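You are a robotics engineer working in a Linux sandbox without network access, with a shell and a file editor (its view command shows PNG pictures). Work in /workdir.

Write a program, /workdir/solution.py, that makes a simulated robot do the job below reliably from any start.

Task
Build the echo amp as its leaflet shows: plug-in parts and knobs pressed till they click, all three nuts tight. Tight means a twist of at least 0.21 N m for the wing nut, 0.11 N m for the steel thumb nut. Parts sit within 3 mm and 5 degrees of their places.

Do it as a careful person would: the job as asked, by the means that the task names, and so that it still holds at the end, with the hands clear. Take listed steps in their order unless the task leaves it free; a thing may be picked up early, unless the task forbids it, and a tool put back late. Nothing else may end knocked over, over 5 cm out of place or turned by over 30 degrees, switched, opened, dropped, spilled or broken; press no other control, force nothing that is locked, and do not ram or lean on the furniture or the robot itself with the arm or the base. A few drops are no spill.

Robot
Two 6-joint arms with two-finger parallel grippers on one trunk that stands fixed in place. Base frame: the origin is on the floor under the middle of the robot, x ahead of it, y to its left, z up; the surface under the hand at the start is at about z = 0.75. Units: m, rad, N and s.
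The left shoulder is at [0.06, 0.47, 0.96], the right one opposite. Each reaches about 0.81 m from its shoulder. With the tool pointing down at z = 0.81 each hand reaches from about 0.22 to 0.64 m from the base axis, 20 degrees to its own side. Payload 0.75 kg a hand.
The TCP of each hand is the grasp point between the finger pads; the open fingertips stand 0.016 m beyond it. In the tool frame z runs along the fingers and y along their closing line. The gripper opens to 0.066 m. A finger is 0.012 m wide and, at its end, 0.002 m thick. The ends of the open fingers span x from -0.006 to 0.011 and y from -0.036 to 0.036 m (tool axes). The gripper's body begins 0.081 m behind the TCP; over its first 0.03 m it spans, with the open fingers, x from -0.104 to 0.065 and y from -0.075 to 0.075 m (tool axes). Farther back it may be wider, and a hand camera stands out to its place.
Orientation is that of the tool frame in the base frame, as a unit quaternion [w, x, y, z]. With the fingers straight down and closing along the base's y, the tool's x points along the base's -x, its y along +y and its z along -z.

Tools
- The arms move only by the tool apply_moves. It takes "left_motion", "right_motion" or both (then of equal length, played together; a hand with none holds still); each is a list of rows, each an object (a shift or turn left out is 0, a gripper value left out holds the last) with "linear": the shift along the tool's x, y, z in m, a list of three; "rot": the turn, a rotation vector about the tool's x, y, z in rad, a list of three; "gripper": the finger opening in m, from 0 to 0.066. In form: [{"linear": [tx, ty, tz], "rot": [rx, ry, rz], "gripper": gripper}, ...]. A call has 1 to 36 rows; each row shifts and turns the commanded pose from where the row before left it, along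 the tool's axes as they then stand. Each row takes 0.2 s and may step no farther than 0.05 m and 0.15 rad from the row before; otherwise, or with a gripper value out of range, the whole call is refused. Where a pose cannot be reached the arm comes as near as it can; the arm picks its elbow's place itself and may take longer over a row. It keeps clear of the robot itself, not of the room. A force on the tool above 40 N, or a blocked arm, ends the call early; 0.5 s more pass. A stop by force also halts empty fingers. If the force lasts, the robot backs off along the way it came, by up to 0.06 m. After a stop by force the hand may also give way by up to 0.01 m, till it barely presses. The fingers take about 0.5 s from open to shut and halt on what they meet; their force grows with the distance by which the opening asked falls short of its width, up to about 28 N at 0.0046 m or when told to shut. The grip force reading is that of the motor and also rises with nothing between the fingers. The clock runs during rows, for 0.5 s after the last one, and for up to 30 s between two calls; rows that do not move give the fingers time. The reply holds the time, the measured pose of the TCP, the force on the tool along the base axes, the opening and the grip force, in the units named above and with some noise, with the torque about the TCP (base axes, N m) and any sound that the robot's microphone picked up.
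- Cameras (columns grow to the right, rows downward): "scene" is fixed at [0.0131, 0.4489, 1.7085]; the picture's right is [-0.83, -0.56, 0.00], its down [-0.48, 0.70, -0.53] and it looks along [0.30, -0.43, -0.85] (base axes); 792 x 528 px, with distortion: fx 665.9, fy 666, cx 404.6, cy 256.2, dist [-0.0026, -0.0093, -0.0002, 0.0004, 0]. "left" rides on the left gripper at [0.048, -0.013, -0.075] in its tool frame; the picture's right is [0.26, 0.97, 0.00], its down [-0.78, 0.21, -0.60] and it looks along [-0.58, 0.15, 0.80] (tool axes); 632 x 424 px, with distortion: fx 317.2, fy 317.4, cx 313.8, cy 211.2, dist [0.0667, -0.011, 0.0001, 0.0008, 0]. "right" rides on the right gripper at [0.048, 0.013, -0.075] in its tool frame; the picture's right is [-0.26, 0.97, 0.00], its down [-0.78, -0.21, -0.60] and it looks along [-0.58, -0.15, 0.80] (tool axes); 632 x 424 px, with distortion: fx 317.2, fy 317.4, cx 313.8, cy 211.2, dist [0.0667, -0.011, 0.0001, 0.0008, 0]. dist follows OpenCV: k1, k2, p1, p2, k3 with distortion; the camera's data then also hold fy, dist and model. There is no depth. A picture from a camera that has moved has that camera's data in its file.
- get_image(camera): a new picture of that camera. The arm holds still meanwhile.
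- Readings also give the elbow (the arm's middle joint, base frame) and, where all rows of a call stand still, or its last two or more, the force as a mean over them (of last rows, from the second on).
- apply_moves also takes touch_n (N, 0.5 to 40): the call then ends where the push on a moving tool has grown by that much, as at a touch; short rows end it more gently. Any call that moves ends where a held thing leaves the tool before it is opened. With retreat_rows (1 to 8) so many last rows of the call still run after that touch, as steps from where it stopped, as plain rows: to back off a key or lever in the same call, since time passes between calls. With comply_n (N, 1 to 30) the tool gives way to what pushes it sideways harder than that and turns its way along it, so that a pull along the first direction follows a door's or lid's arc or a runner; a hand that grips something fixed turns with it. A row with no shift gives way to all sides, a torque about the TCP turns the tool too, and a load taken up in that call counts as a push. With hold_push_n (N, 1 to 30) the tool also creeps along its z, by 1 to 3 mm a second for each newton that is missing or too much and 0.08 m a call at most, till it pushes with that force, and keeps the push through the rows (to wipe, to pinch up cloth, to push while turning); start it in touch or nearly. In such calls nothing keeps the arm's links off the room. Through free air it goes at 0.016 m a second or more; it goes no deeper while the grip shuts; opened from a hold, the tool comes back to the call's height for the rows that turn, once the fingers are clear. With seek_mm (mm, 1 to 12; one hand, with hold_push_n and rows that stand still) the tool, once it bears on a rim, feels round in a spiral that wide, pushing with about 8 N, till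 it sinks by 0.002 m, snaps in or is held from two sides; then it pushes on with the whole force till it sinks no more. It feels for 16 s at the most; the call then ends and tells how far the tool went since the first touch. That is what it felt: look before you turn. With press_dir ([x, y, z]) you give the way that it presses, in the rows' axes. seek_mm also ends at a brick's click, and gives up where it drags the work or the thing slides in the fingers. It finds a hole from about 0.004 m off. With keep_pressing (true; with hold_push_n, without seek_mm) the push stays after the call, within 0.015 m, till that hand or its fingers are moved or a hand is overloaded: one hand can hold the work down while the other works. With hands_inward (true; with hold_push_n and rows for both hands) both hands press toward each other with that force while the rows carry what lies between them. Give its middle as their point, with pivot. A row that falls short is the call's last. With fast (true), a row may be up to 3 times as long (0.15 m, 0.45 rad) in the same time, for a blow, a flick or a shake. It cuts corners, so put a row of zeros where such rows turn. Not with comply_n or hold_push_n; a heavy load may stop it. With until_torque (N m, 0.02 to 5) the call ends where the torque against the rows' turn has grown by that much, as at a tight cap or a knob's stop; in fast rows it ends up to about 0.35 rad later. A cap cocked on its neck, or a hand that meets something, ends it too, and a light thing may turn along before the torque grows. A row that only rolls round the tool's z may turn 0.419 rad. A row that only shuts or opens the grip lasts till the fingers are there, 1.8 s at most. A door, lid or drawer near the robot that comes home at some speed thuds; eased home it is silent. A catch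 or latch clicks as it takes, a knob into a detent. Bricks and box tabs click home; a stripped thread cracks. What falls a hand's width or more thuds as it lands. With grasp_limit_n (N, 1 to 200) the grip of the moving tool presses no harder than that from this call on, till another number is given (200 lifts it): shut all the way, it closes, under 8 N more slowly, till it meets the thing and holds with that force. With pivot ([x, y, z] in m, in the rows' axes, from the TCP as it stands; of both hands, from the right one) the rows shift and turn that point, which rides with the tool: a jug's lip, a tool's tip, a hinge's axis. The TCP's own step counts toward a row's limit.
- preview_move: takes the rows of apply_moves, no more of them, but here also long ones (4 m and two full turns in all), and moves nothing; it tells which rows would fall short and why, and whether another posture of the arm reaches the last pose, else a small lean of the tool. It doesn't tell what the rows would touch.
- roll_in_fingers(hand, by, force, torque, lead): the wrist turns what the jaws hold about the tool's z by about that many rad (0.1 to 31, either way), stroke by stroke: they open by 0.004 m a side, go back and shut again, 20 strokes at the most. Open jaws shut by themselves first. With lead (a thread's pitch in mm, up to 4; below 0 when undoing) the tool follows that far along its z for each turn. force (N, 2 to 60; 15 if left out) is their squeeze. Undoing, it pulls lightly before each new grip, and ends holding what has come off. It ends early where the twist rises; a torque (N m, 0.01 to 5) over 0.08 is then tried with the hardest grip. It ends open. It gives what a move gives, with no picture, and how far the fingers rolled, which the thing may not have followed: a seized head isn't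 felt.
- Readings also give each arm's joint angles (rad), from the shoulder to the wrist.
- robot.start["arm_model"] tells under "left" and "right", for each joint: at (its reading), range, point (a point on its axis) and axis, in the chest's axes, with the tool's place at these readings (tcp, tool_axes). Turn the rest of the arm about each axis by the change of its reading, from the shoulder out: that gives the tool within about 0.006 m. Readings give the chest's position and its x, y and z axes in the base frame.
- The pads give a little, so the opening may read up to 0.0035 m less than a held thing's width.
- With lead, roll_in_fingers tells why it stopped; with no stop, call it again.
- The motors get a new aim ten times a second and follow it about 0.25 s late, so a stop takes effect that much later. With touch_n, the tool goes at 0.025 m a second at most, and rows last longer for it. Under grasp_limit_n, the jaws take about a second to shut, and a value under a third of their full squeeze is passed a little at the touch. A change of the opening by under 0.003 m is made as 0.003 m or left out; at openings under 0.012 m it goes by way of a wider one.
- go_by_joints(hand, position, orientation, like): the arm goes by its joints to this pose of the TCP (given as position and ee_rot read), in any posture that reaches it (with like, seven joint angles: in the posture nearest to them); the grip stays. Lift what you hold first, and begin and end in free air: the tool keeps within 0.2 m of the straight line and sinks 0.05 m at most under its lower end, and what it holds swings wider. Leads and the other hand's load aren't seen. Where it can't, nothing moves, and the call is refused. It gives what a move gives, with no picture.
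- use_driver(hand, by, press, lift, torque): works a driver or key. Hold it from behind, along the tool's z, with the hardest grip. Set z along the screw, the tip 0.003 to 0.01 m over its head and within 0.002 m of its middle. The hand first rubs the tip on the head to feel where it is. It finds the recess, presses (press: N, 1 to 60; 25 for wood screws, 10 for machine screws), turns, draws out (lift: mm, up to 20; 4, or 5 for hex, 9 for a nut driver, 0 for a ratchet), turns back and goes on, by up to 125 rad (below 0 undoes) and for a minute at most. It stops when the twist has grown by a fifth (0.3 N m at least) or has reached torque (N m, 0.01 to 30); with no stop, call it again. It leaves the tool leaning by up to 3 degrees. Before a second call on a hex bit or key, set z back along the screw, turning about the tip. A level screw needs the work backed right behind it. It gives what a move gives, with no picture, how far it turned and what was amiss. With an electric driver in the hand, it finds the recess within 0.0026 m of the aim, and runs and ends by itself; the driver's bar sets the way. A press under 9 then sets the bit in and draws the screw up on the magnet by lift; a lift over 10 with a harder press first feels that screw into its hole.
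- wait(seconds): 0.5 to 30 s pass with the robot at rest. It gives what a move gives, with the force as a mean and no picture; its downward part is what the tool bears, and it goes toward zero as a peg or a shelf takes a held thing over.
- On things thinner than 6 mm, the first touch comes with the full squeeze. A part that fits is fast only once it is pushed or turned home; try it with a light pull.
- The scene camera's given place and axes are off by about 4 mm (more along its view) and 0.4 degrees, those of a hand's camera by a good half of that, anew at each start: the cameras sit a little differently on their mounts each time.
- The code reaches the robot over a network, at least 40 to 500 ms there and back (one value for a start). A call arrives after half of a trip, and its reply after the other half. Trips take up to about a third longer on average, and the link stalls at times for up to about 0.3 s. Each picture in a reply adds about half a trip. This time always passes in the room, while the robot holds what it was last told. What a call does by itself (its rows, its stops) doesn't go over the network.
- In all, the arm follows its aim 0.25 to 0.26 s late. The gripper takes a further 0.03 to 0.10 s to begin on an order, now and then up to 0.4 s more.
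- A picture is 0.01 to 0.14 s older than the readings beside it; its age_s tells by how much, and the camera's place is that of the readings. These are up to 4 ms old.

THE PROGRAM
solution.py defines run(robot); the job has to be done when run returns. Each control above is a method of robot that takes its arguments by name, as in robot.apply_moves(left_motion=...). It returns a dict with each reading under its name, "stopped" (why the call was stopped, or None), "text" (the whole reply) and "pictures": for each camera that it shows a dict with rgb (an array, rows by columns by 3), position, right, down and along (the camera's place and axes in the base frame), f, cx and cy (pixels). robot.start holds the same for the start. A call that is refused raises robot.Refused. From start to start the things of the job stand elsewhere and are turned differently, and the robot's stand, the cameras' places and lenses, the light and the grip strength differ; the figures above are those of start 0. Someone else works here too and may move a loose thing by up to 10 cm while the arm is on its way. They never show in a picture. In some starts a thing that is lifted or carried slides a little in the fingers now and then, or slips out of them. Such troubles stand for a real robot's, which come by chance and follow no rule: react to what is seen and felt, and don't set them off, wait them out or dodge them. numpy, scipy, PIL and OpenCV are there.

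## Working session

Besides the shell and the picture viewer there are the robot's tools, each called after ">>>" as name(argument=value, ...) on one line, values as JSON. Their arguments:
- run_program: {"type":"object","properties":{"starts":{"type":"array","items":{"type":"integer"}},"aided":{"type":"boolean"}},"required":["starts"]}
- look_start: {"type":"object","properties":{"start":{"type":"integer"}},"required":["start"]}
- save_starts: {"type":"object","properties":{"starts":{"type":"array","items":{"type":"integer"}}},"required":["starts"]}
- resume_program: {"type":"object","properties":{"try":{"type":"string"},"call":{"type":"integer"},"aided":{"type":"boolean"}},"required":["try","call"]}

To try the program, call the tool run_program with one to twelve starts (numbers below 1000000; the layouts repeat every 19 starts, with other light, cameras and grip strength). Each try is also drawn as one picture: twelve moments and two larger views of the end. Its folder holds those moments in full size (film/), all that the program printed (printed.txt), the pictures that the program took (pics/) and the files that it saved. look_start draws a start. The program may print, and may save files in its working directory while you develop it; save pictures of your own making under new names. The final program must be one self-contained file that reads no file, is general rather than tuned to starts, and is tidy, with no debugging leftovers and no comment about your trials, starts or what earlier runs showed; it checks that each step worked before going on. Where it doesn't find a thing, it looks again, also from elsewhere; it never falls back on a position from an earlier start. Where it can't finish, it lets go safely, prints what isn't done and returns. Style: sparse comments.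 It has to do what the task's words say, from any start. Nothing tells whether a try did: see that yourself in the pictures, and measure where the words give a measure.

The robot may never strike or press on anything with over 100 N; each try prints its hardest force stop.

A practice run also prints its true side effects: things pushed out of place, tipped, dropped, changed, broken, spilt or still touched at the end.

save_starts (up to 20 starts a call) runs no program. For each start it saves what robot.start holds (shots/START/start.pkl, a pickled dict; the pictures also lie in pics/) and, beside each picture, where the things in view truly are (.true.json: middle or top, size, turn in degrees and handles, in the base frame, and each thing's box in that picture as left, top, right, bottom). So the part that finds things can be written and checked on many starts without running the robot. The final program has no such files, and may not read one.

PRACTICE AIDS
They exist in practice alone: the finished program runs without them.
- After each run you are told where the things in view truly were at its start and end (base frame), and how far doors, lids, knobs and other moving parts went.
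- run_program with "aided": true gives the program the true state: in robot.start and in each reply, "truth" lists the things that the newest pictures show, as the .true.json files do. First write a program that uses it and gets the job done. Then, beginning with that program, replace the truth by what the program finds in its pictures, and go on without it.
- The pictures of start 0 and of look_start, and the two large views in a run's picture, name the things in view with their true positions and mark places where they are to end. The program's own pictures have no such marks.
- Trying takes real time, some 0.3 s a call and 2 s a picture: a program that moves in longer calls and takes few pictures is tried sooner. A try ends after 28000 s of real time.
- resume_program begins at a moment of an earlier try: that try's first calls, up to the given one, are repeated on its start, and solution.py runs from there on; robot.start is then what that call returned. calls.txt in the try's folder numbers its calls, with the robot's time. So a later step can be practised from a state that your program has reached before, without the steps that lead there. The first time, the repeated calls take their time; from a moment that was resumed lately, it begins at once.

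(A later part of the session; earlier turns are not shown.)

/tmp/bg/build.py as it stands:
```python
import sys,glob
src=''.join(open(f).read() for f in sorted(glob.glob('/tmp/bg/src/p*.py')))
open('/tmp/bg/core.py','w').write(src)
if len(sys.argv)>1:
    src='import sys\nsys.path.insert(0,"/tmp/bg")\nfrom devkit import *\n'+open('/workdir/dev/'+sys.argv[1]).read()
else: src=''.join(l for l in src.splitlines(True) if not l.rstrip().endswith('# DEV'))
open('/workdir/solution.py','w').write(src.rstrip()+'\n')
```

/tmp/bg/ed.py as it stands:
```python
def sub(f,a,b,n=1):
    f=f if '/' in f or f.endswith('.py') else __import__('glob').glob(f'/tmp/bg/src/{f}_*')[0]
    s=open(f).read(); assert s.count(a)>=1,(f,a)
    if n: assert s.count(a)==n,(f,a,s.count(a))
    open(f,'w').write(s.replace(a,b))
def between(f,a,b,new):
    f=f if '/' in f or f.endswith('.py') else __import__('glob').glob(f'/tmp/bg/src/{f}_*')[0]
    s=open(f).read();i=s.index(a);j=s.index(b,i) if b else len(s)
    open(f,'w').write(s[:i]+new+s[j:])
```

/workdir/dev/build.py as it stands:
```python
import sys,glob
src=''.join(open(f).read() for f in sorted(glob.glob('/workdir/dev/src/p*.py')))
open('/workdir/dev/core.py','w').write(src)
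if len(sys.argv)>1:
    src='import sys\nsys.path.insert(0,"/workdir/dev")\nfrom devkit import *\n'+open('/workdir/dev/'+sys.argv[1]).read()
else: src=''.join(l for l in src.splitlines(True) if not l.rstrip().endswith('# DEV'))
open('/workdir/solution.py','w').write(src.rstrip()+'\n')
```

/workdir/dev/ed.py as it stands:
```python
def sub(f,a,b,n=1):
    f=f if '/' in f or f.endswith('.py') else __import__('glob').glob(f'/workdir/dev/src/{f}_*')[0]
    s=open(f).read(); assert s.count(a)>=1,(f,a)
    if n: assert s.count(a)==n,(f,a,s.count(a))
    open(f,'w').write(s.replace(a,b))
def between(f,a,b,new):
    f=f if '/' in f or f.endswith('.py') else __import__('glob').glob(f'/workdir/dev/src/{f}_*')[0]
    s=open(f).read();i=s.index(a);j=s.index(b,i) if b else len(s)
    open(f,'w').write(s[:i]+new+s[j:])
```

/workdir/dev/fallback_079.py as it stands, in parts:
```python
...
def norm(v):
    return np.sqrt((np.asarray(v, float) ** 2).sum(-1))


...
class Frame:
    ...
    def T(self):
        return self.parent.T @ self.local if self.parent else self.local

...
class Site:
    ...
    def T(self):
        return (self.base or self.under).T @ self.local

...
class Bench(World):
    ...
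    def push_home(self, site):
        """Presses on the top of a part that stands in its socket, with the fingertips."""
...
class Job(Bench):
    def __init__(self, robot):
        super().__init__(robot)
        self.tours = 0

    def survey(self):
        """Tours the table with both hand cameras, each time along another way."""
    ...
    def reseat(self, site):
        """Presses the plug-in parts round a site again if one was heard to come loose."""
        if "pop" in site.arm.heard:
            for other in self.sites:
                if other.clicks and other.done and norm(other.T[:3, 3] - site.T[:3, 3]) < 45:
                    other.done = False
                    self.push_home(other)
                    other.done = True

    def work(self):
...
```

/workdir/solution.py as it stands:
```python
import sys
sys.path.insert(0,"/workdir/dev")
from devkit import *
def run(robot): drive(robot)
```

```bash
cd /workdir/dev; cat > _p.py <<'EOF'
from ed import *
sub('pA','''        self.tours = 0

''','''        self.tours, self.shaken = 0, []

''')
sub('pA','''            for other in self.sites:
                if other.clicks and other.done and norm(other.T[:3, 3] - site.T[:3, 3]) < 45:
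                    other.done = False
                    self.push_home(other)
                    other.done = True
''','''            self.shaken += [other for other in self.sites if other.clicks and norm(other.T[:3, 3] - site.T[:3, 3]) < 45]
        while self.shaken:
            other = self.shaken.pop(0)
            if other.done:
                other.done = False
                self.push_home(other)
                other.done = True
''')
EOF
python3 _p.py && python3 build.py && cd /workdir && python3 -c "
import solution; print('ok', solution.run)"; wc -l solution.py; grep -n -i "DEV\b\|open(\|pickle\|truth\|print(" solution.py; python3 -m pyflakes solution.py 2>&1 | head; diff dev/fallback_079.py solution.py
```

```text
ok <function run at 0x7f2bcc730720>
2605 solution.py
214:    def footprint(self, margin=0.0, count=2):
1837:                Room.stamp(self.ground, apply(thing.T, thing.shape.footprint(-6 if thing.kind is MAIN else 4)))
2123:        sole, large = thing.shape.footprint(0, 10), thing.shape.radius > 50
2200:                        [apply(T, hood.shape.footprint(30))], waiting)
2212:        areas += [] if stop is None else [apply(stop, thing.shape.footprint(20 if thing.kind is HOOD else 40))]
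2493:        sole = apply(chassis.T, chassis.shape.footprint(0, 18))
2512:            lane = apply(chassis.T, chassis.shape.footprint(20))
2524:            self.clear_away(screens, [apply(hood.T, hood.shape.footprint(-30)) for hood in screens])
2588:                print(f"Setback: {trouble}.")
2605:    print("Not done: " + ", ".join(undone) + "." if undone else "The amp is built.")
python3.13: No module named pyflakes
4a5
> from functools import lru_cache
657,659c658,661
<         if "slopes" not in picture:
<             picture["slopes"] = [cv2.Scharr(self.rgb, cv2.CV_16S, dx, 1 - dx) for dx in (1, 0)]
<         self.slopes = picture["slopes"]
---
> 
>     @lru_cache(maxsize=4)
>     def slopes(self):
>         return [cv2.Scharr(self.rgb, cv2.CV_16S, dx, 1 - dx) for dx in (1, 0)]
751c753
<         slope = sum(sample(s, pixels) * n[:, None, None] for s, n in zip(self.slopes, normals.T.astype(np.float32)))
---
>         slope = sum(sample(s, pixels) * n[:, None, None] for s, n in zip(self.slopes(), normals.T.astype(np.float32)))
2142,2145c2144,2149
<         tools = np.reshape(poses, (-1, 1, 1, 4, 4)) @ kind.turns @ kind.tools[:, None]
<         costs = [grasp_costs(room, arm, tools, kind.widths[:, None], lean_cost, askew) for arm in self.arms]
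<         grazes = (kind is TONE) * (kind.fines < MAKESHIFT)[:, None] * (tilt_of(np.reshape(poses, (-1, 1, 1, 1, 4, 4))) > 1)
<         return np.stack(costs, 1) + kind.fines[:, None] + 25 * grazes
---
>         poses, costs = np.reshape(poses, (-1, 1, 1, 4, 4)), []
>         for batch in np.array_split(poses, len(poses) * len(kind.turns) * len(kind.tools) // 30000 + 1):
>             tools = batch @ kind.turns @ kind.tools[:, None]
>             costs.append(np.stack([grasp_costs(room, arm, tools, kind.widths[:, None], lean_cost, askew) for arm in self.arms], 1))
>         grazes = (kind is TONE) * (kind.fines < MAKESHIFT)[:, None] * (tilt_of(poses[:, None]) > 1)
>         return np.concatenate(costs) + kind.fines[:, None] + 25 * grazes
2450c2454
<         self.tours = 0
---
>         self.tours, self.shaken = 0, []
2553,2557c2557,2563
<             for other in self.sites:
<                 if other.clicks and other.done and norm(other.T[:3, 3] - site.T[:3, 3]) < 45:
<                     other.done = False
<                     self.push_home(other)
<                     other.done = True
---
>             self.shaken += [other for other in self.sites if other.clicks and norm(other.T[:3, 3] - site.T[:3, 3]) < 45]
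>         while self.shaken:
>             other = self.shaken.pop(0)
>             if other.done:
>                 other.done = False
>                 self.push_home(other)
>                 other.done = True
```

```bash
cd /workdir && python3 -c "
import solution as s
for n,v in vars(s).items():
    if hasattr(v,'turns') and hasattr(v,'tools') and not isinstance(v,type): print(n,len(v.turns),len(v.tools),len(v.turns)*len(v.tools))
"; free -m; df -h /workdir | tail -1; cp solution.py dev/fallback_080.py; ps aux --sort=-rss | head -5
```

```text
CHASSIS 1 52 52
RING 24 44 1056
DISC 24 13 312
WING 2 166 332
TONE 1 452 452
MAIN 1 130 130
CAP 24 198 4752
RELAY 2 166 332
FUSE 2 236 472
SINK 2 236 472
BLUE_MODULE 2 62 124
RED_MODULE 2 62 124
HOOD 1 26 26
NUT 24 44 1056
KNOB 24 44 1056
               total        used        free      shared  buff/cache   available
Mem:            3984         434        2984          13         821        3550
Swap:              0           0           0
/dev/vda        252G   47G   35G  58% /
USER       PID %CPU %MEM    VSZ   RSS TTY      STAT START   TIME COMMAND
root         1  1.0  0.4  69396 16428 ?        S<Ll Dec25  12:26 /process_api --firecracker-init --addr 0.0.0.0:2024 --max-ws-buffer-size 32768 --block-local-connections --log-vsock-port 5002 --control-vsock-port 5001 --listen-vsock-port 2024 --tcp-readiness-only --auth-required
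agent    31202  0.0  0.1   7112  4232 ?        R    19:27   0:00 ps aux --sort=-rss
agent      445  0.0  0.0   6044  3540 ?        Ss   Dec25   0:01 bash /dev/fd/3
```

>>> run_program(starts=[346,347,348,349,350,351,352,353,354,355])

```text
start 346: the program ran to its end; ended at 1612 s after 977 calls; force stops 0; side effects: none; picture: runs/080_start346/film.png
truly, at the start (base frame, m): amplifier chassis middle [0.442, -0.03, 0.786], turned -88.0 degrees; ring transformer middle [0.339, 0.163, 0.763], turned -15.0 degrees; clamp disc middle [0.31, 0.284, 0.754], turned 98.0 degrees; main board middle [0.524, -0.254, 0.764], turned -86.0 degrees; tone board middle [0.591, -0.452, 0.772], turned 98.0 degrees; amplifier hood middle [0.459, 0.225, 0.795], turned -91.0 degrees; wing nut middle [0.584, 0.219, 0.757], turned 106.0 degrees; capacitor middle [0.323, -0.131, 0.758], turned 48.0 degrees; capacitor middle [0.598, -0.287, 0.758], turned 45.0 degrees; heat sink middle [0.437, -0.39, 0.757], turned -167.0 degrees; relay middle [0.329, -0.222, 0.758], turned 87.0 degrees; blue player module middle [0.388, -0.224, 0.769], turned -92.0 degrees; red radio module middle [0.386, -0.269, 0.769], turned -92.0 degrees; flat fuse middle [0.32, -0.36, 0.753], turned -77.0 degrees; steel thumb nut middle [0.541, -0.111, 0.755], turned -130.0 degrees; steel thumb nut middle [0.549, -0.488, 0.755], turned 160.0 degrees
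truly, at the end (base frame, m): amplifier chassis middle [0.442, -0.03, 0.786], turned -88.0 degrees; ring transformer middle [0.471, 0.033, 0.77], turned -57.0 degrees; clamp disc middle [0.47, 0.032, 0.787], turned 144.0 degrees; main board middle [0.524, -0.254, 0.764], turned -86.0 degrees; tone board middle [0.591, -0.452, 0.772], turned 98.0 degrees; amplifier hood middle [0.459, 0.225, 0.795], turned -91.0 degrees; wing nut middle [0.584, 0.219, 0.757], turned 106.0 degrees; capacitor middle [0.323, -0.131, 0.758], turned 48.0 degrees; capacitor middle [0.598, -0.287, 0.758], turned 45.0 degrees; heat sink middle [0.437, -0.39, 0.757], turned -167.0 degrees; relay middle [0.329, -0.222, 0.758], turned 87.0 degrees; blue player module middle [0.388, -0.224, 0.769], turned -92.0 degrees; red radio module middle [0.386, -0.269, 0.769], turned -92.0 degrees; flat fuse middle [0.32, -0.36, 0.753], turned -77.0 degrees; steel thumb nut middle [0.541, -0.111, 0.755], turned -130.0 degrees; steel thumb nut middle [0.549, -0.488, 0.755], turned 160.0 degrees
Setback: the chassis is not in sight.
Setback: the chassis is not in sight.
Setback: the chassis is not in sight.
Setback: the chassis is not in sight.
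Setback: the chassis is not in sight.
Setback: no way to bring the wing nut to its place.
Setback: no way to bring the wing nut to its place.
Setback: no way to bring the wing nut to its place.
Setback: no wing nut is in sight.
Setback: no way to bring the wing nut to its place.
Setback: no way to bring the wing nut to its place.
Setback: no way to bring the wing nut to its place.
Setback: no way to bring the wing nut to its place.
Not done: wing nut, tone board, main board, fuse, relay, capacitor, capacitor, heat sink, blue module, red module, hood, thumb nut, thumb nut, knob, knob, knob, knob.

start 347: the program ran to its end; ended at 2098 s after 1645 calls; force stops 1, the hardest at 40 N; side effects: none; picture: runs/080_start347/film.png
truly, at the start (base frame, m): amplifier chassis middle [0.453, 0.072, 0.786], turned -90.0 degrees; ring transformer middle [0.33, 0.153, 0.763], turned -103.0 degrees; clamp disc middle [0.351, 0.319, 0.754], turned -145.0 degrees; main board middle [0.525, -0.117, 0.764], turned -91.0 degrees; tone board middle [0.529, -0.234, 0.772], turned 170.0 degrees; amplifier hood middle [0.473, 0.327, 0.795], turned -90.0 degrees; wing nut middle [0.549, 0.142, 0.757], turned 84.0 degrees; capacitor middle [0.29, -0.153, 0.758], turned -123.0 degrees; capacitor middle [0.474, -0.306, 0.758], turned -31.0 degrees; heat sink middle [0.306, -0.33, 0.757], turned 77.0 degrees; relay middle [0.542, -0.334, 0.758], turned -122.0 degrees; blue player module middle [0.357, -0.093, 0.769], turned -78.0 degrees; red radio module middle [0.367, -0.137, 0.769], turned -78.0 degrees; flat fuse middle [0.297, -0.107, 0.753], turned 132.0 degrees; steel thumb nut middle [0.377, -0.336, 0.755], turned 119.0 degrees; steel thumb nut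 middle [0.274, -0.193, 0.755], turned 27.0 degrees
truly, at the end (base frame, m): amplifier chassis middle [0.31, 0.055, 0.786], turned -83.0 degrees; amplifier hood middle [0.31, 0.054, 0.802], turned -83.0 degrees; steel thumb nut middle [0.305, -0.034, 0.816], turned -41.0 degrees; steel thumb nut middle [0.284, 0.141, 0.816], turned -88.0 degrees; amplifier knob middle [0.258, 0.107, 0.821], turned -34.0 degrees; amplifier knob middle [0.271, -0.007, 0.821], turned -170.0 degrees; amplifier knob middle [0.267, 0.031, 0.821], turned -68.0 degrees; amplifier knob middle [0.263, 0.069, 0.821], turned 51.0 degrees; short white lead middle [0.313, -0.485, 0.752]; short white lead middle [0.395, -0.485, 0.752]; narrow white plug middle [0.334, -0.571, 0.753], turned 93.0 degrees; wide white plug middle [0.374, -0.571, 0.754], turned -90.0 degrees; narrow white plug middle [0.416, -0.571, 0.753], turned 93.0 degrees; short white lead middle [0.477, -0.485, 0.752]; wide white plug middle [0.456, -0.571, 0.754], turned -90.0 degrees; narrow white plug middle [0.498, -0.571, 0.753], turned 93.0 degrees
Setback: stopped (left hand): the force on the tool passed its limit at 40 N (the readings are from after the stop); the commanded pose is now the measured one.
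The amp is built.

start 348: the program ran to its end; ended at 2886 s after 1967 calls; force stops 0; side effects: none; picture: runs/080_start348/film.png
truly, at the start (base frame, m): amplifier chassis middle [0.504, -0.016, 0.786], turned -99.0 degrees; ring transformer middle [0.36, 0.205, 0.763], turned -21.0 degrees; clamp disc middle [0.489, 0.401, 0.754], turned -152.0 degrees; main board middle [0.556, -0.227, 0.764], turned -94.0 degrees; tone board middle [0.369, -0.483, 0.775], turned 94.0 degrees; amplifier hood middle [0.533, 0.239, 0.795], turned -91.0 degrees; wing nut middle [0.416, 0.334, 0.757], turned 25.0 degrees; capacitor middle [0.552, -0.429, 0.758], turned -139.0 degrees; capacitor middle [0.498, -0.348, 0.758], turned -6.0 degrees; heat sink middle [0.677, -0.468, 0.757], turned -121.0 degrees; relay middle [0.435, -0.444, 0.758], turned -157.0 degrees; blue player module middle [0.366, -0.234, 0.769], turned -64.0 degrees; red radio module middle [0.386, -0.274, 0.769], turned -64.0 degrees; flat fuse middle [0.33, -0.404, 0.753], turned -6.0 degrees; steel thumb nut middle [0.488, -0.171, 0.755], turned 86.0 degrees; steel thumb nut middle [0.386, -0.369, 0.755], turned -94.0 degrees
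truly, at the end (base frame, m): amplifier chassis middle [0.378, -0.012, 0.786], turned -99.0 degrees; amplifier hood middle [0.378, -0.012, 0.802], turned -99.0 degrees; steel thumb nut middle [0.377, 0.078, 0.816], turned 55.0 degrees; steel thumb nut middle [0.348, -0.096, 0.816], turned 116.0 degrees; amplifier knob middle [0.336, 0.015, 0.821], turned -108.0 degrees; amplifier knob middle [0.342, 0.052, 0.821], turned -53.0 degrees; amplifier knob middle [0.33, -0.023, 0.821], turned -3.0 degrees; amplifier knob middle [0.324, -0.06, 0.821], turned 18.0 degrees; short white lead middle [0.363, -0.585, 0.752]; short white lead middle [0.445, -0.585, 0.752]; wide white plug middle [0.342, -0.671, 0.754], turned -90.0 degrees; narrow white plug middle [0.384, -0.671, 0.753], turned 93.0 degrees; wide white plug middle [0.424, -0.671, 0.754], turned -90.0 degrees; module holder middle [0.384, -0.276, 0.754], turned -63.0 degrees; short white lead middle [0.527, -0.585, 0.752]; narrow white plug middle [0.466, -0.671, 0.753], turned 93.0 degrees
Setback: the clamp disc is not where it was.
Setback: stopped in row 3 (left hand): the held thing left the tool; the commanded pose is now the measured one.
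Setback: the capacitor is not where it was.
Setback: the capacitor is not where it was.
The amp is built.

start 349: the program ran to its end; ended at 2302 s after 1584 calls; force stops 0; side effects: none; picture: runs/080_start349/film.png
truly, at the start (base frame, m): amplifier chassis middle [0.518, 0.074, 0.786], turned -97.0 degrees; ring transformer middle [0.369, 0.096, 0.763], turned 37.0 degrees; clamp disc middle [0.351, 0.293, 0.754], turned -75.0 degrees; main board middle [0.547, -0.133, 0.764], turned -84.0 degrees; tone board middle [0.402, -0.305, 0.775], turned -64.0 degrees; amplifier hood middle [0.499, 0.351, 0.795], turned -105.0 degrees; wing nut middle [0.367, 0.515, 0.757], turned -127.0 degrees; capacitor middle [0.571, -0.406, 0.758], turned -89.0 degrees; capacitor middle [0.553, -0.286, 0.758], turned 56.0 degrees; heat sink middle [0.666, -0.349, 0.757], turned -10.0 degrees; relay middle [0.608, -0.36, 0.758], turned 32.0 degrees; blue player module middle [0.393, -0.135, 0.769], turned -86.0 degrees; red radio module middle [0.396, -0.18, 0.769], turned -86.0 degrees; flat fuse middle [0.695, -0.258, 0.753], turned 141.0 degrees; steel thumb nut middle [0.446, -0.094, 0.755], turned 135.0 degrees; steel thumb nut middle [0.664, -0.196, 0.755], turned -121.0 degrees
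truly, at the end (base frame, m): amplifier chassis middle [0.371, 0.016, 0.786], turned -93.0 degrees; amplifier hood middle [0.371, 0.015, 0.802], turned -93.0 degrees; steel thumb nut middle [0.351, -0.071, 0.816], turned -27.0 degrees; steel thumb nut middle [0.36, 0.105, 0.816], turned -176.0 degrees; amplifier knob middle [0.324, 0.0, 0.821], turned -48.0 degrees; amplifier knob middle [0.326, 0.038, 0.821], turned 19.0 degrees; amplifier knob middle [0.322, -0.038, 0.821], turned -169.0 degrees; amplifier knob middle [0.328, 0.076, 0.821], turned -86.0 degrees; short white lead middle [0.363, -0.485, 0.752]; wide white plug middle [0.342, -0.572, 0.754], turned -90.0 degrees; narrow white plug middle [0.384, -0.571, 0.753], turned 93.0 degrees; short white lead middle [0.445, -0.485, 0.752]; wide white plug middle [0.424, -0.572, 0.754], turned -90.0 degrees; short white lead middle [0.527, -0.485, 0.752]; green handset middle [0.558, -0.682, 0.831], turned -90.0 degrees; short black lead middle [0.609, -0.484, 0.752]
The amp is built.

start 350: the program ran to its end; ended at 2408 s after 1633 calls; force stops 0; side effects: none; picture: runs/080_start350/film.png
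truly, at the start (base frame, m): amplifier chassis middle [0.463, 0.06, 0.786], turned -88.0 degrees; ring transformer middle [0.308, 0.195, 0.763], turned -32.0 degrees; clamp disc middle [0.302, 0.328, 0.754], turned -61.0 degrees; main board middle [0.489, -0.137, 0.764], turned -89.0 degrees; tone board middle [0.61, -0.268, 0.772], turned 113.0 degrees; amplifier hood middle [0.483, 0.332, 0.795], turned -90.0 degrees; wing nut middle [0.376, 0.361, 0.757], turned 13.0 degrees; capacitor middle [0.325, -0.363, 0.758], turned 49.0 degrees; capacitor middle [0.378, -0.299, 0.758], turned -107.0 degrees; heat sink middle [0.395, -0.38, 0.757], turned 96.0 degrees; relay middle [0.485, -0.244, 0.758], turned -154.0 degrees; blue player module middle [0.342, -0.133, 0.769], turned -101.0 degrees; red radio module middle [0.333, -0.177, 0.769], turned -101.0 degrees; flat fuse middle [0.529, -0.257, 0.753], turned -120.0 degrees; steel thumb nut middle [0.407, -0.076, 0.755], turned 117.0 degrees; steel thumb nut middle [0.526, -0.326, 0.755], turned 55.0 degrees
truly, at the end (base frame, m): amplifier chassis middle [0.318, 0.02, 0.786], turned -87.0 degrees; amplifier hood middle [0.317, 0.02, 0.802], turned -87.0 degrees; steel thumb nut middle [0.297, 0.107, 0.816], turned -132.0 degrees; steel thumb nut middle [0.307, -0.069, 0.816], turned -102.0 degrees; amplifier knob middle [0.272, -0.002, 0.821], turned 15.0 degrees; amplifier knob middle [0.274, -0.04, 0.821], turned 7.0 degrees; amplifier knob middle [0.268, 0.074, 0.821], turned -88.0 degrees; amplifier knob middle [0.27, 0.036, 0.821], turned -12.0 degrees; short white lead middle [0.313, -0.485, 0.752]; short white lead middle [0.395, -0.485, 0.752]; narrow white plug middle [0.334, -0.571, 0.753],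 turned 93.0 degrees; wide white plug middle [0.292, -0.572, 0.754], turned -90.0 degrees; wide white plug middle [0.374, -0.572, 0.754], turned -90.0 degrees; narrow white plug middle [0.416, -0.571, 0.753], turned 93.0 degrees; short white lead middle [0.477, -0.485, 0.752]; wide white plug middle [0.456, -0.572, 0.754], turned -90.0 degrees
The amp is built.

start 351: the program ran to its end; ended at 2922 s after 1728 calls; force stops 0; side effects: none; picture: runs/080_start351/film.png
truly, at the start (base frame, m): amplifier chassis middle [0.478, 0.045, 0.786], turned -87.0 degrees; ring transformer middle [0.336, 0.19, 0.763], turned -171.0 degrees; clamp disc middle [0.312, 0.301, 0.754], turned -58.0 degrees; main board middle [0.532, -0.214, 0.764], turned -89.0 degrees; tone board middle [0.432, -0.158, 0.783], turned 87.0 degrees; amplifier hood middle [0.478, 0.319, 0.795], turned -86.0 degrees; wing nut middle [0.361, 0.078, 0.757], turned 25.0 degrees; capacitor middle [0.278, -0.278, 0.758], turned 40.0 degrees; capacitor middle [0.383, -0.327, 0.758], turned -173.0 degrees; heat sink middle [0.472, -0.312, 0.757], turned -172.0 degrees; relay middle [0.641, -0.319, 0.758], turned -98.0 degrees; blue player module middle [0.367, -0.081, 0.769], turned -89.0 degrees; red radio module middle [0.368, -0.126, 0.769], turned -89.0 degrees; flat fuse middle [0.315, -0.218, 0.753], turned 115.0 degrees; steel thumb nut middle [0.477, -0.229, 0.755], turned 175.0 degrees; steel thumb nut middle [0.463, -0.145, 0.755], turned 84.0 degrees
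truly, at the end (base frame, m): amplifier chassis middle [0.319, 0.069, 0.786], turned -82.0 degrees; amplifier hood middle [0.319, 0.069, 0.802], turned -82.0 degrees; steel thumb nut middle [0.315, -0.02, 0.816], turned 22.0 degrees; steel thumb nut middle [0.291, 0.154, 0.816], turned 21.0 degrees; amplifier knob middle [0.265, 0.12, 0.821], turned 99.0 degrees; amplifier knob middle [0.275, 0.044, 0.821], turned 139.0 degrees; amplifier knob middle [0.281, 0.007, 0.821], turned -165.0 degrees; amplifier knob middle [0.27, 0.082, 0.821], turned -41.0 degrees; short white lead middle [0.313, -0.535, 0.752]; short white lead middle [0.395, -0.535, 0.752]; narrow white plug middle [0.334, -0.621, 0.753], turned 93.0 degrees; wide white plug middle [0.292, -0.622, 0.754], turned -90.0 degrees; wide white plug middle [0.374, -0.622, 0.754], turned -90.0 degrees; short white lead middle [0.477, -0.535, 0.752]; narrow white plug middle [0.416, -0.621, 0.753], turned 93.0 degrees; wide white plug middle [0.456, -0.622, 0.754], turned -90.0 degrees
Setback: the clamp disc is not where it was.
The amp is built.

start 352: the program ran to its end; ended at 2020 s after 1654 calls; force stops 1, the hardest at 40 N; side effects: none; picture: runs/080_start352/film.png
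truly, at the start (base frame, m): amplifier chassis middle [0.447, 0.032, 0.786], turned -80.0 degrees; ring transformer middle [0.311, 0.087, 0.763], turned 99.0 degrees; clamp disc middle [0.59, 0.309, 0.754], turned 168.0 degrees; main board middle [0.501, -0.203, 0.764], turned -92.0 degrees; tone board middle [0.58, -0.314, 0.772], turned -7.0 degrees; amplifier hood middle [0.44, 0.267, 0.795], turned -87.0 degrees; wing nut middle [0.303, 0.178, 0.757], turned -149.0 degrees; capacitor middle [0.543, -0.363, 0.758], turned -84.0 degrees; capacitor middle [0.628, -0.433, 0.758], turned 117.0 degrees; heat sink middle [0.462, -0.331, 0.757], turned 156.0 degrees; relay middle [0.325, -0.398, 0.758], turned 126.0 degrees; blue player module middle [0.357, -0.15, 0.769], turned -76.0 degrees; red radio module middle [0.368, -0.193, 0.769], turned -76.0 degrees; flat fuse middle [0.285, -0.066, 0.753], turned -26.0 degrees; steel thumb nut middle [0.404, -0.341, 0.755], turned 81.0 degrees; steel thumb nut middle [0.273, -0.243, 0.755], turned -88.0 degrees
truly, at the end (base frame, m): amplifier chassis middle [0.336, 0.025, 0.786], turned -74.0 degrees; amplifier hood middle [0.336, 0.024, 0.802], turned -74.0 degrees; steel thumb nut middle [0.345, -0.064, 0.816], turned -79.0 degrees; steel thumb nut middle [0.296, 0.105, 0.816], turned -95.0 degrees; amplifier knob middle [0.287, 0.031, 0.821], turned -24.0 degrees; amplifier knob middle [0.276, 0.067, 0.821], turned -171.0 degrees; amplifier knob middle [0.297, -0.006, 0.821], turned 119.0 degrees; amplifier knob middle [0.308, -0.042, 0.821], turned 166.0 degrees; short white lead middle [0.313, -0.535, 0.752]; short white lead middle [0.395, -0.535, 0.752]; narrow white plug middle [0.334, -0.621, 0.753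], turned 93.0 degrees; wide white plug middle [0.292, -0.622, 0.754], turned -90.0 degrees; wide white plug middle [0.374, -0.622, 0.754], turned -90.0 degrees; short white lead middle [0.477, -0.535, 0.752]; narrow white plug middle [0.416, -0.621, 0.753], turned 93.0 degrees; wide white plug middle [0.456, -0.622, 0.754], turned -90.0 degrees
Setback: the ring transformer is not where it was.
The amp is built.

start 353: the program ran to its end; ended at 2075 s after 1671 calls; force stops 0; side effects: none; picture: runs/080_start353/film.png
truly, at the start (base frame, m): amplifier chassis middle [0.466, -0.017, 0.786], turned -84.0 degrees; ring transformer middle [0.306, -0.095, 0.763], turned -137.0 degrees; clamp disc middle [0.594, 0.312, 0.754], turned 58.0 degrees; main board middle [0.497, -0.23, 0.764], turned -99.0 degrees; tone board middle [0.369, -0.499, 0.779], turned -81.0 degrees; amplifier hood middle [0.467, 0.222, 0.795], turned -94.0 degrees; wing nut middle [0.291, 0.156, 0.757], turned 104.0 degrees; capacitor middle [0.316, -0.248, 0.758], turned 11.0 degrees; capacitor middle [0.554, -0.395, 0.758], turned -13.0 degrees; heat sink middle [0.285, -0.189, 0.757], turned -131.0 degrees; relay middle [0.298, -0.337, 0.758], turned 45.0 degrees; blue player module middle [0.377, -0.171, 0.769], turned -89.0 degrees; red radio module middle [0.377, -0.216, 0.769], turned -89.0 degrees; flat fuse middle [0.429, -0.148, 0.753], turned 180.0 degrees; steel thumb nut middle [0.557, -0.313, 0.755], turned -174.0 degrees; steel thumb nut middle [0.349, -0.449, 0.755], turned -140.0 degrees
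truly, at the end (base frame, m): amplifier chassis middle [0.319, 0.007, 0.786], turned -81.0 degrees; amplifier hood middle [0.318, 0.006, 0.802], turned -81.0 degrees; steel thumb nut middle [0.289, 0.091, 0.816], turned 175.0 degrees; steel thumb nut middle [0.317, -0.083, 0.816], turned 70.0 degrees; amplifier knob middle [0.282, -0.056, 0.821], turned 13.0 degrees; amplifier knob middle [0.264, 0.056, 0.821], turned 101.0 degrees; amplifier knob middle [0.27, 0.019, 0.821], turned 55.0 degrees; amplifier knob middle [0.276, -0.019, 0.821], turned -147.0 degrees; short white lead middle [0.313, -0.585, 0.752]; short white lead middle [0.395, -0.585, 0.752]; short white lead middle [0.477, -0.585, 0.752]; narrow white plug middle [0.334, -0.671, 0.753], turned 93.0 degrees; wide white plug middle [0.292, -0.671, 0.754], turned -90.0 degrees; wide white plug middle [0.374, -0.672, 0.754], turned -92.0 degrees; narrow white plug middle [0.416, -0.671, 0.753], turned 93.0 degrees; wide white plug middle [0.456, -0.671, 0.754], turned -90.0 degrees
Setback: no thumb nut is in sight.
The amp is built.

start 354: the program ran to its end; ended at 2191 s after 1642 calls; force stops 0; side effects: none; picture: runs/080_start354/film.png
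truly, at the start (base frame, m): amplifier chassis middle [0.516, 0.053, 0.786], turned -91.0 degrees; ring transformer middle [0.356, 0.069, 0.763], turned 174.0 degrees; clamp disc middle [0.376, 0.474, 0.754], turned -57.0 degrees; main board middle [0.547, -0.132, 0.764], turned -85.0 degrees; tone board middle [0.665, -0.269, 0.772], turned -2.0 degrees; amplifier hood middle [0.495, 0.331, 0.795], turned -89.0 degrees; capacitor middle [0.347, -0.143, 0.758], turned 160.0 degrees; capacitor middle [0.579, -0.32, 0.758], turned -24.0 degrees; heat sink middle [0.663, -0.36, 0.757], turned 155.0 degrees; relay middle [0.325, -0.069, 0.758], turned -118.0 degrees; blue player module middle [0.424, -0.102, 0.769], turned -92.0 degrees; red radio module middle [0.422, -0.147, 0.769], turned -92.0 degrees; flat fuse middle [0.481, -0.229, 0.753], turned 91.0 degrees; steel thumb nut middle [0.557, -0.262, 0.755], turned 127.0 degrees; steel thumb nut middle [0.482, -0.382, 0.755], turned -57.0 degrees; amplifier knob middle [0.506, 0.515, 0.758], turned 134.0 degrees
truly, at the end (base frame, m): amplifier chassis middle [0.363, 0.044, 0.786], turned -89.0 degrees; amplifier hood middle [0.364, 0.044, 0.802], turned -88.0 degrees; steel thumb nut middle [0.345, 0.132, 0.816], turned -60.0 degrees; steel thumb nut middle [0.349, -0.044, 0.816], turned 146.0 degrees; amplifier knob middle [0.316, 0.1, 0.821], turned 166.0 degrees; amplifier knob middle [0.317, 0.024, 0.821], turned -141.0 degrees; amplifier knob middle [0.318, -0.014, 0.821], turned 45.0 degrees; amplifier knob middle [0.317, 0.062, 0.821], turned -170.0 degrees; short white lead middle [0.363, -0.485, 0.752]; wide white plug middle [0.342, -0.572, 0.754], turned -90.0 degrees; narrow white plug middle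 [0.384, -0.571, 0.753], turned 93.0 degrees; short white lead middle [0.445, -0.485, 0.752]; wide white plug middle [0.424, -0.572, 0.754], turned -90.0 degrees; narrow white plug middle [0.466, -0.571, 0.753], turned 93.0 degrees; short white lead middle [0.527, -0.485, 0.752]; green handset middle [0.558, -0.682, 0.831], turned -90.0 degrees
The amp is built.

start 355: the program ran to its end; ended at 2923 s after 1791 calls; force stops 0; side effects: none; picture: runs/080_start355/film.png
truly, at the start (base frame, m): amplifier chassis middle [0.432, -0.029, 0.786], turned -178.0 degrees; ring transformer middle [0.302, 0.287, 0.763], turned 158.0 degrees; clamp disc middle [0.628, 0.172, 0.754], turned 178.0 degrees; main board middle [0.505, -0.315, 0.764], turned -85.0 degrees; tone board middle [0.433, -0.162, 0.772], turned 156.0 degrees; amplifier hood middle [0.473, 0.177, 0.795], turned -90.0 degrees; wing nut middle [0.291, 0.129, 0.757], turned -148.0 degrees; capacitor middle [0.604, -0.393, 0.758], turned 72.0 degrees; capacitor middle [0.355, -0.443, 0.758], turned 174.0 degrees; heat sink middle [0.545, -0.432, 0.757], turned 9.0 degrees; relay middle [0.291, -0.165, 0.758], turned -107.0 degrees; blue player module middle [0.286, -0.259, 0.769], turned -71.0 degrees; red radio module middle [0.301, -0.302, 0.769], turned -71.0 degrees; flat fuse middle [0.306, -0.4, 0.753], turned 68.0 degrees; steel thumb nut middle [0.469, -0.417, 0.755], turned 81.0 degrees; steel thumb nut middle [0.488, -0.551, 0.755], turned -117.0 degrees
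truly, at the end (base frame, m): amplifier chassis middle [0.351, -0.08, 0.786], turned 177.0 degrees; amplifier hood middle [0.351, -0.08, 0.802], turned 177.0 degrees; steel thumb nut middle [0.264, -0.059, 0.816], turned -85.0 degrees; steel thumb nut middle [0.439, -0.069, 0.816], turned 76.0 degrees; amplifier knob middle [0.334, -0.033, 0.821], turned 168.0 degrees; amplifier knob middle [0.296, -0.031, 0.821], turned -65.0 degrees; amplifier knob middle [0.41, -0.037, 0.821], turned 4.0 degrees; amplifier knob middle [0.372, -0.035, 0.821], turned 12.0 degrees; short white lead middle [0.313, -0.635, 0.752]; short white lead middle [0.395, -0.635, 0.752]; module holder middle [0.298, -0.303, 0.754], turned -71.0 degrees; narrow board rest middle [0.433, -0.298, 0.755], turned -90.0 degrees; short white lead middle [0.477, -0.635, 0.752]; wide board rest middle [0.505, -0.315, 0.755], turned -85.0 degrees; narrow white plug middle [0.334, -0.721, 0.753], turned 93.0 degrees; wide white plug middle [0.292, -0.721, 0.754], turned -90.0 degrees
The amp is built.
```

View /workdir/runs/080_start346/film.png

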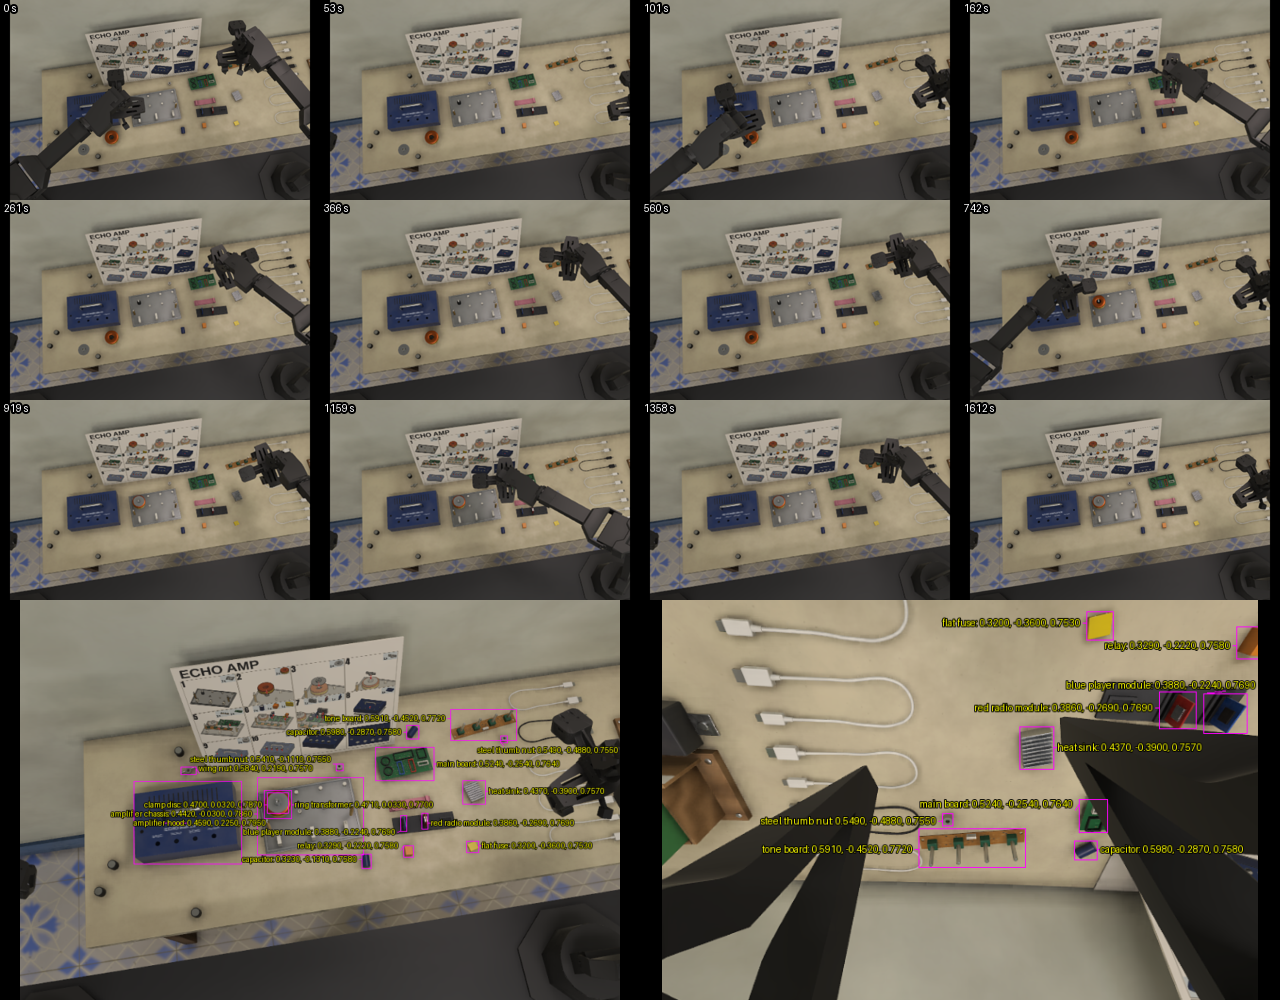

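```bash
cd /workdir/dev; ls ../runs/080_start346; python3 sv2.py 080_start346; cat sv2.py pm.py; grep -n "not in sight\|no way to bring" src/*
```

```text
calls.txt
film
film.png
pics
printed.txt
solution.py
080_start346 [(3, 3), (66, 101), (164, 197), (262, 293), (359, 393), (455, 488), (553, 602), (775, 849), (912, 945), (1010, 1056), (1118, 1172), (1239, 1285), (1351, 1396), (1458, 1503)]
import json,glob,sys
for r in sys.argv[1:]:
    d=glob.glob(f'/workdir/runs/{r}*')[0]
    ts=[float(l.split()[1]) for l in open(d+'/calls.txt') if 'get_image' in l]
    fs=sorted([f for f in glob.glob(d+'/pics/*.json') if not f.split('/')[-1].startswith('000')],key=lambda f:int(f.split('/')[-1].split('_')[0]))
    print(r,[(int(ts[max(k-4,0)]),int(t)) for k,(f,t) in enumerate(zip(fs,ts)) if 'left' in f and json.load(open(f))['position'][2]>1.1])
import cv2,glob,numpy as np,sys
d=glob.glob(f'/workdir/runs/{sys.argv[1]}*')[0]
ts=[float(l.split()[1]) for l in open(d+'/calls.txt') if 'get_image' in l]
fs=sorted([f for f in glob.glob(d+'/pics/*.png') if not f.split('/')[-1].startswith('000')],key=lambda f:int(f.split('/')[-1].split('_')[0]))
t=[]
for f,s in zip(fs,ts):
    if float(sys.argv[3])<=s<=float(sys.argv[4]):
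        i=cv2.resize(cv2.imread(f),(430,288),interpolation=cv2.INTER_AREA); cv2.putText(i,'%d %s'%(s,f.split('_')[-1][0]),(3,14),0,.5,(0,255,255),1); t.append(i)
t+=[0*t[0]]*(-len(t)%3)
cv2.imwrite(sys.argv[2],np.vstack([np.hstack(t[i:i+3]) for i in range(0,len(t),3)]))
src/p8_world.py:240:            raise Failed("the chassis is not in sight")
src/p9_bench.py:319:            raise Failed(f"no way to bring the {thing.name} to its place")
```

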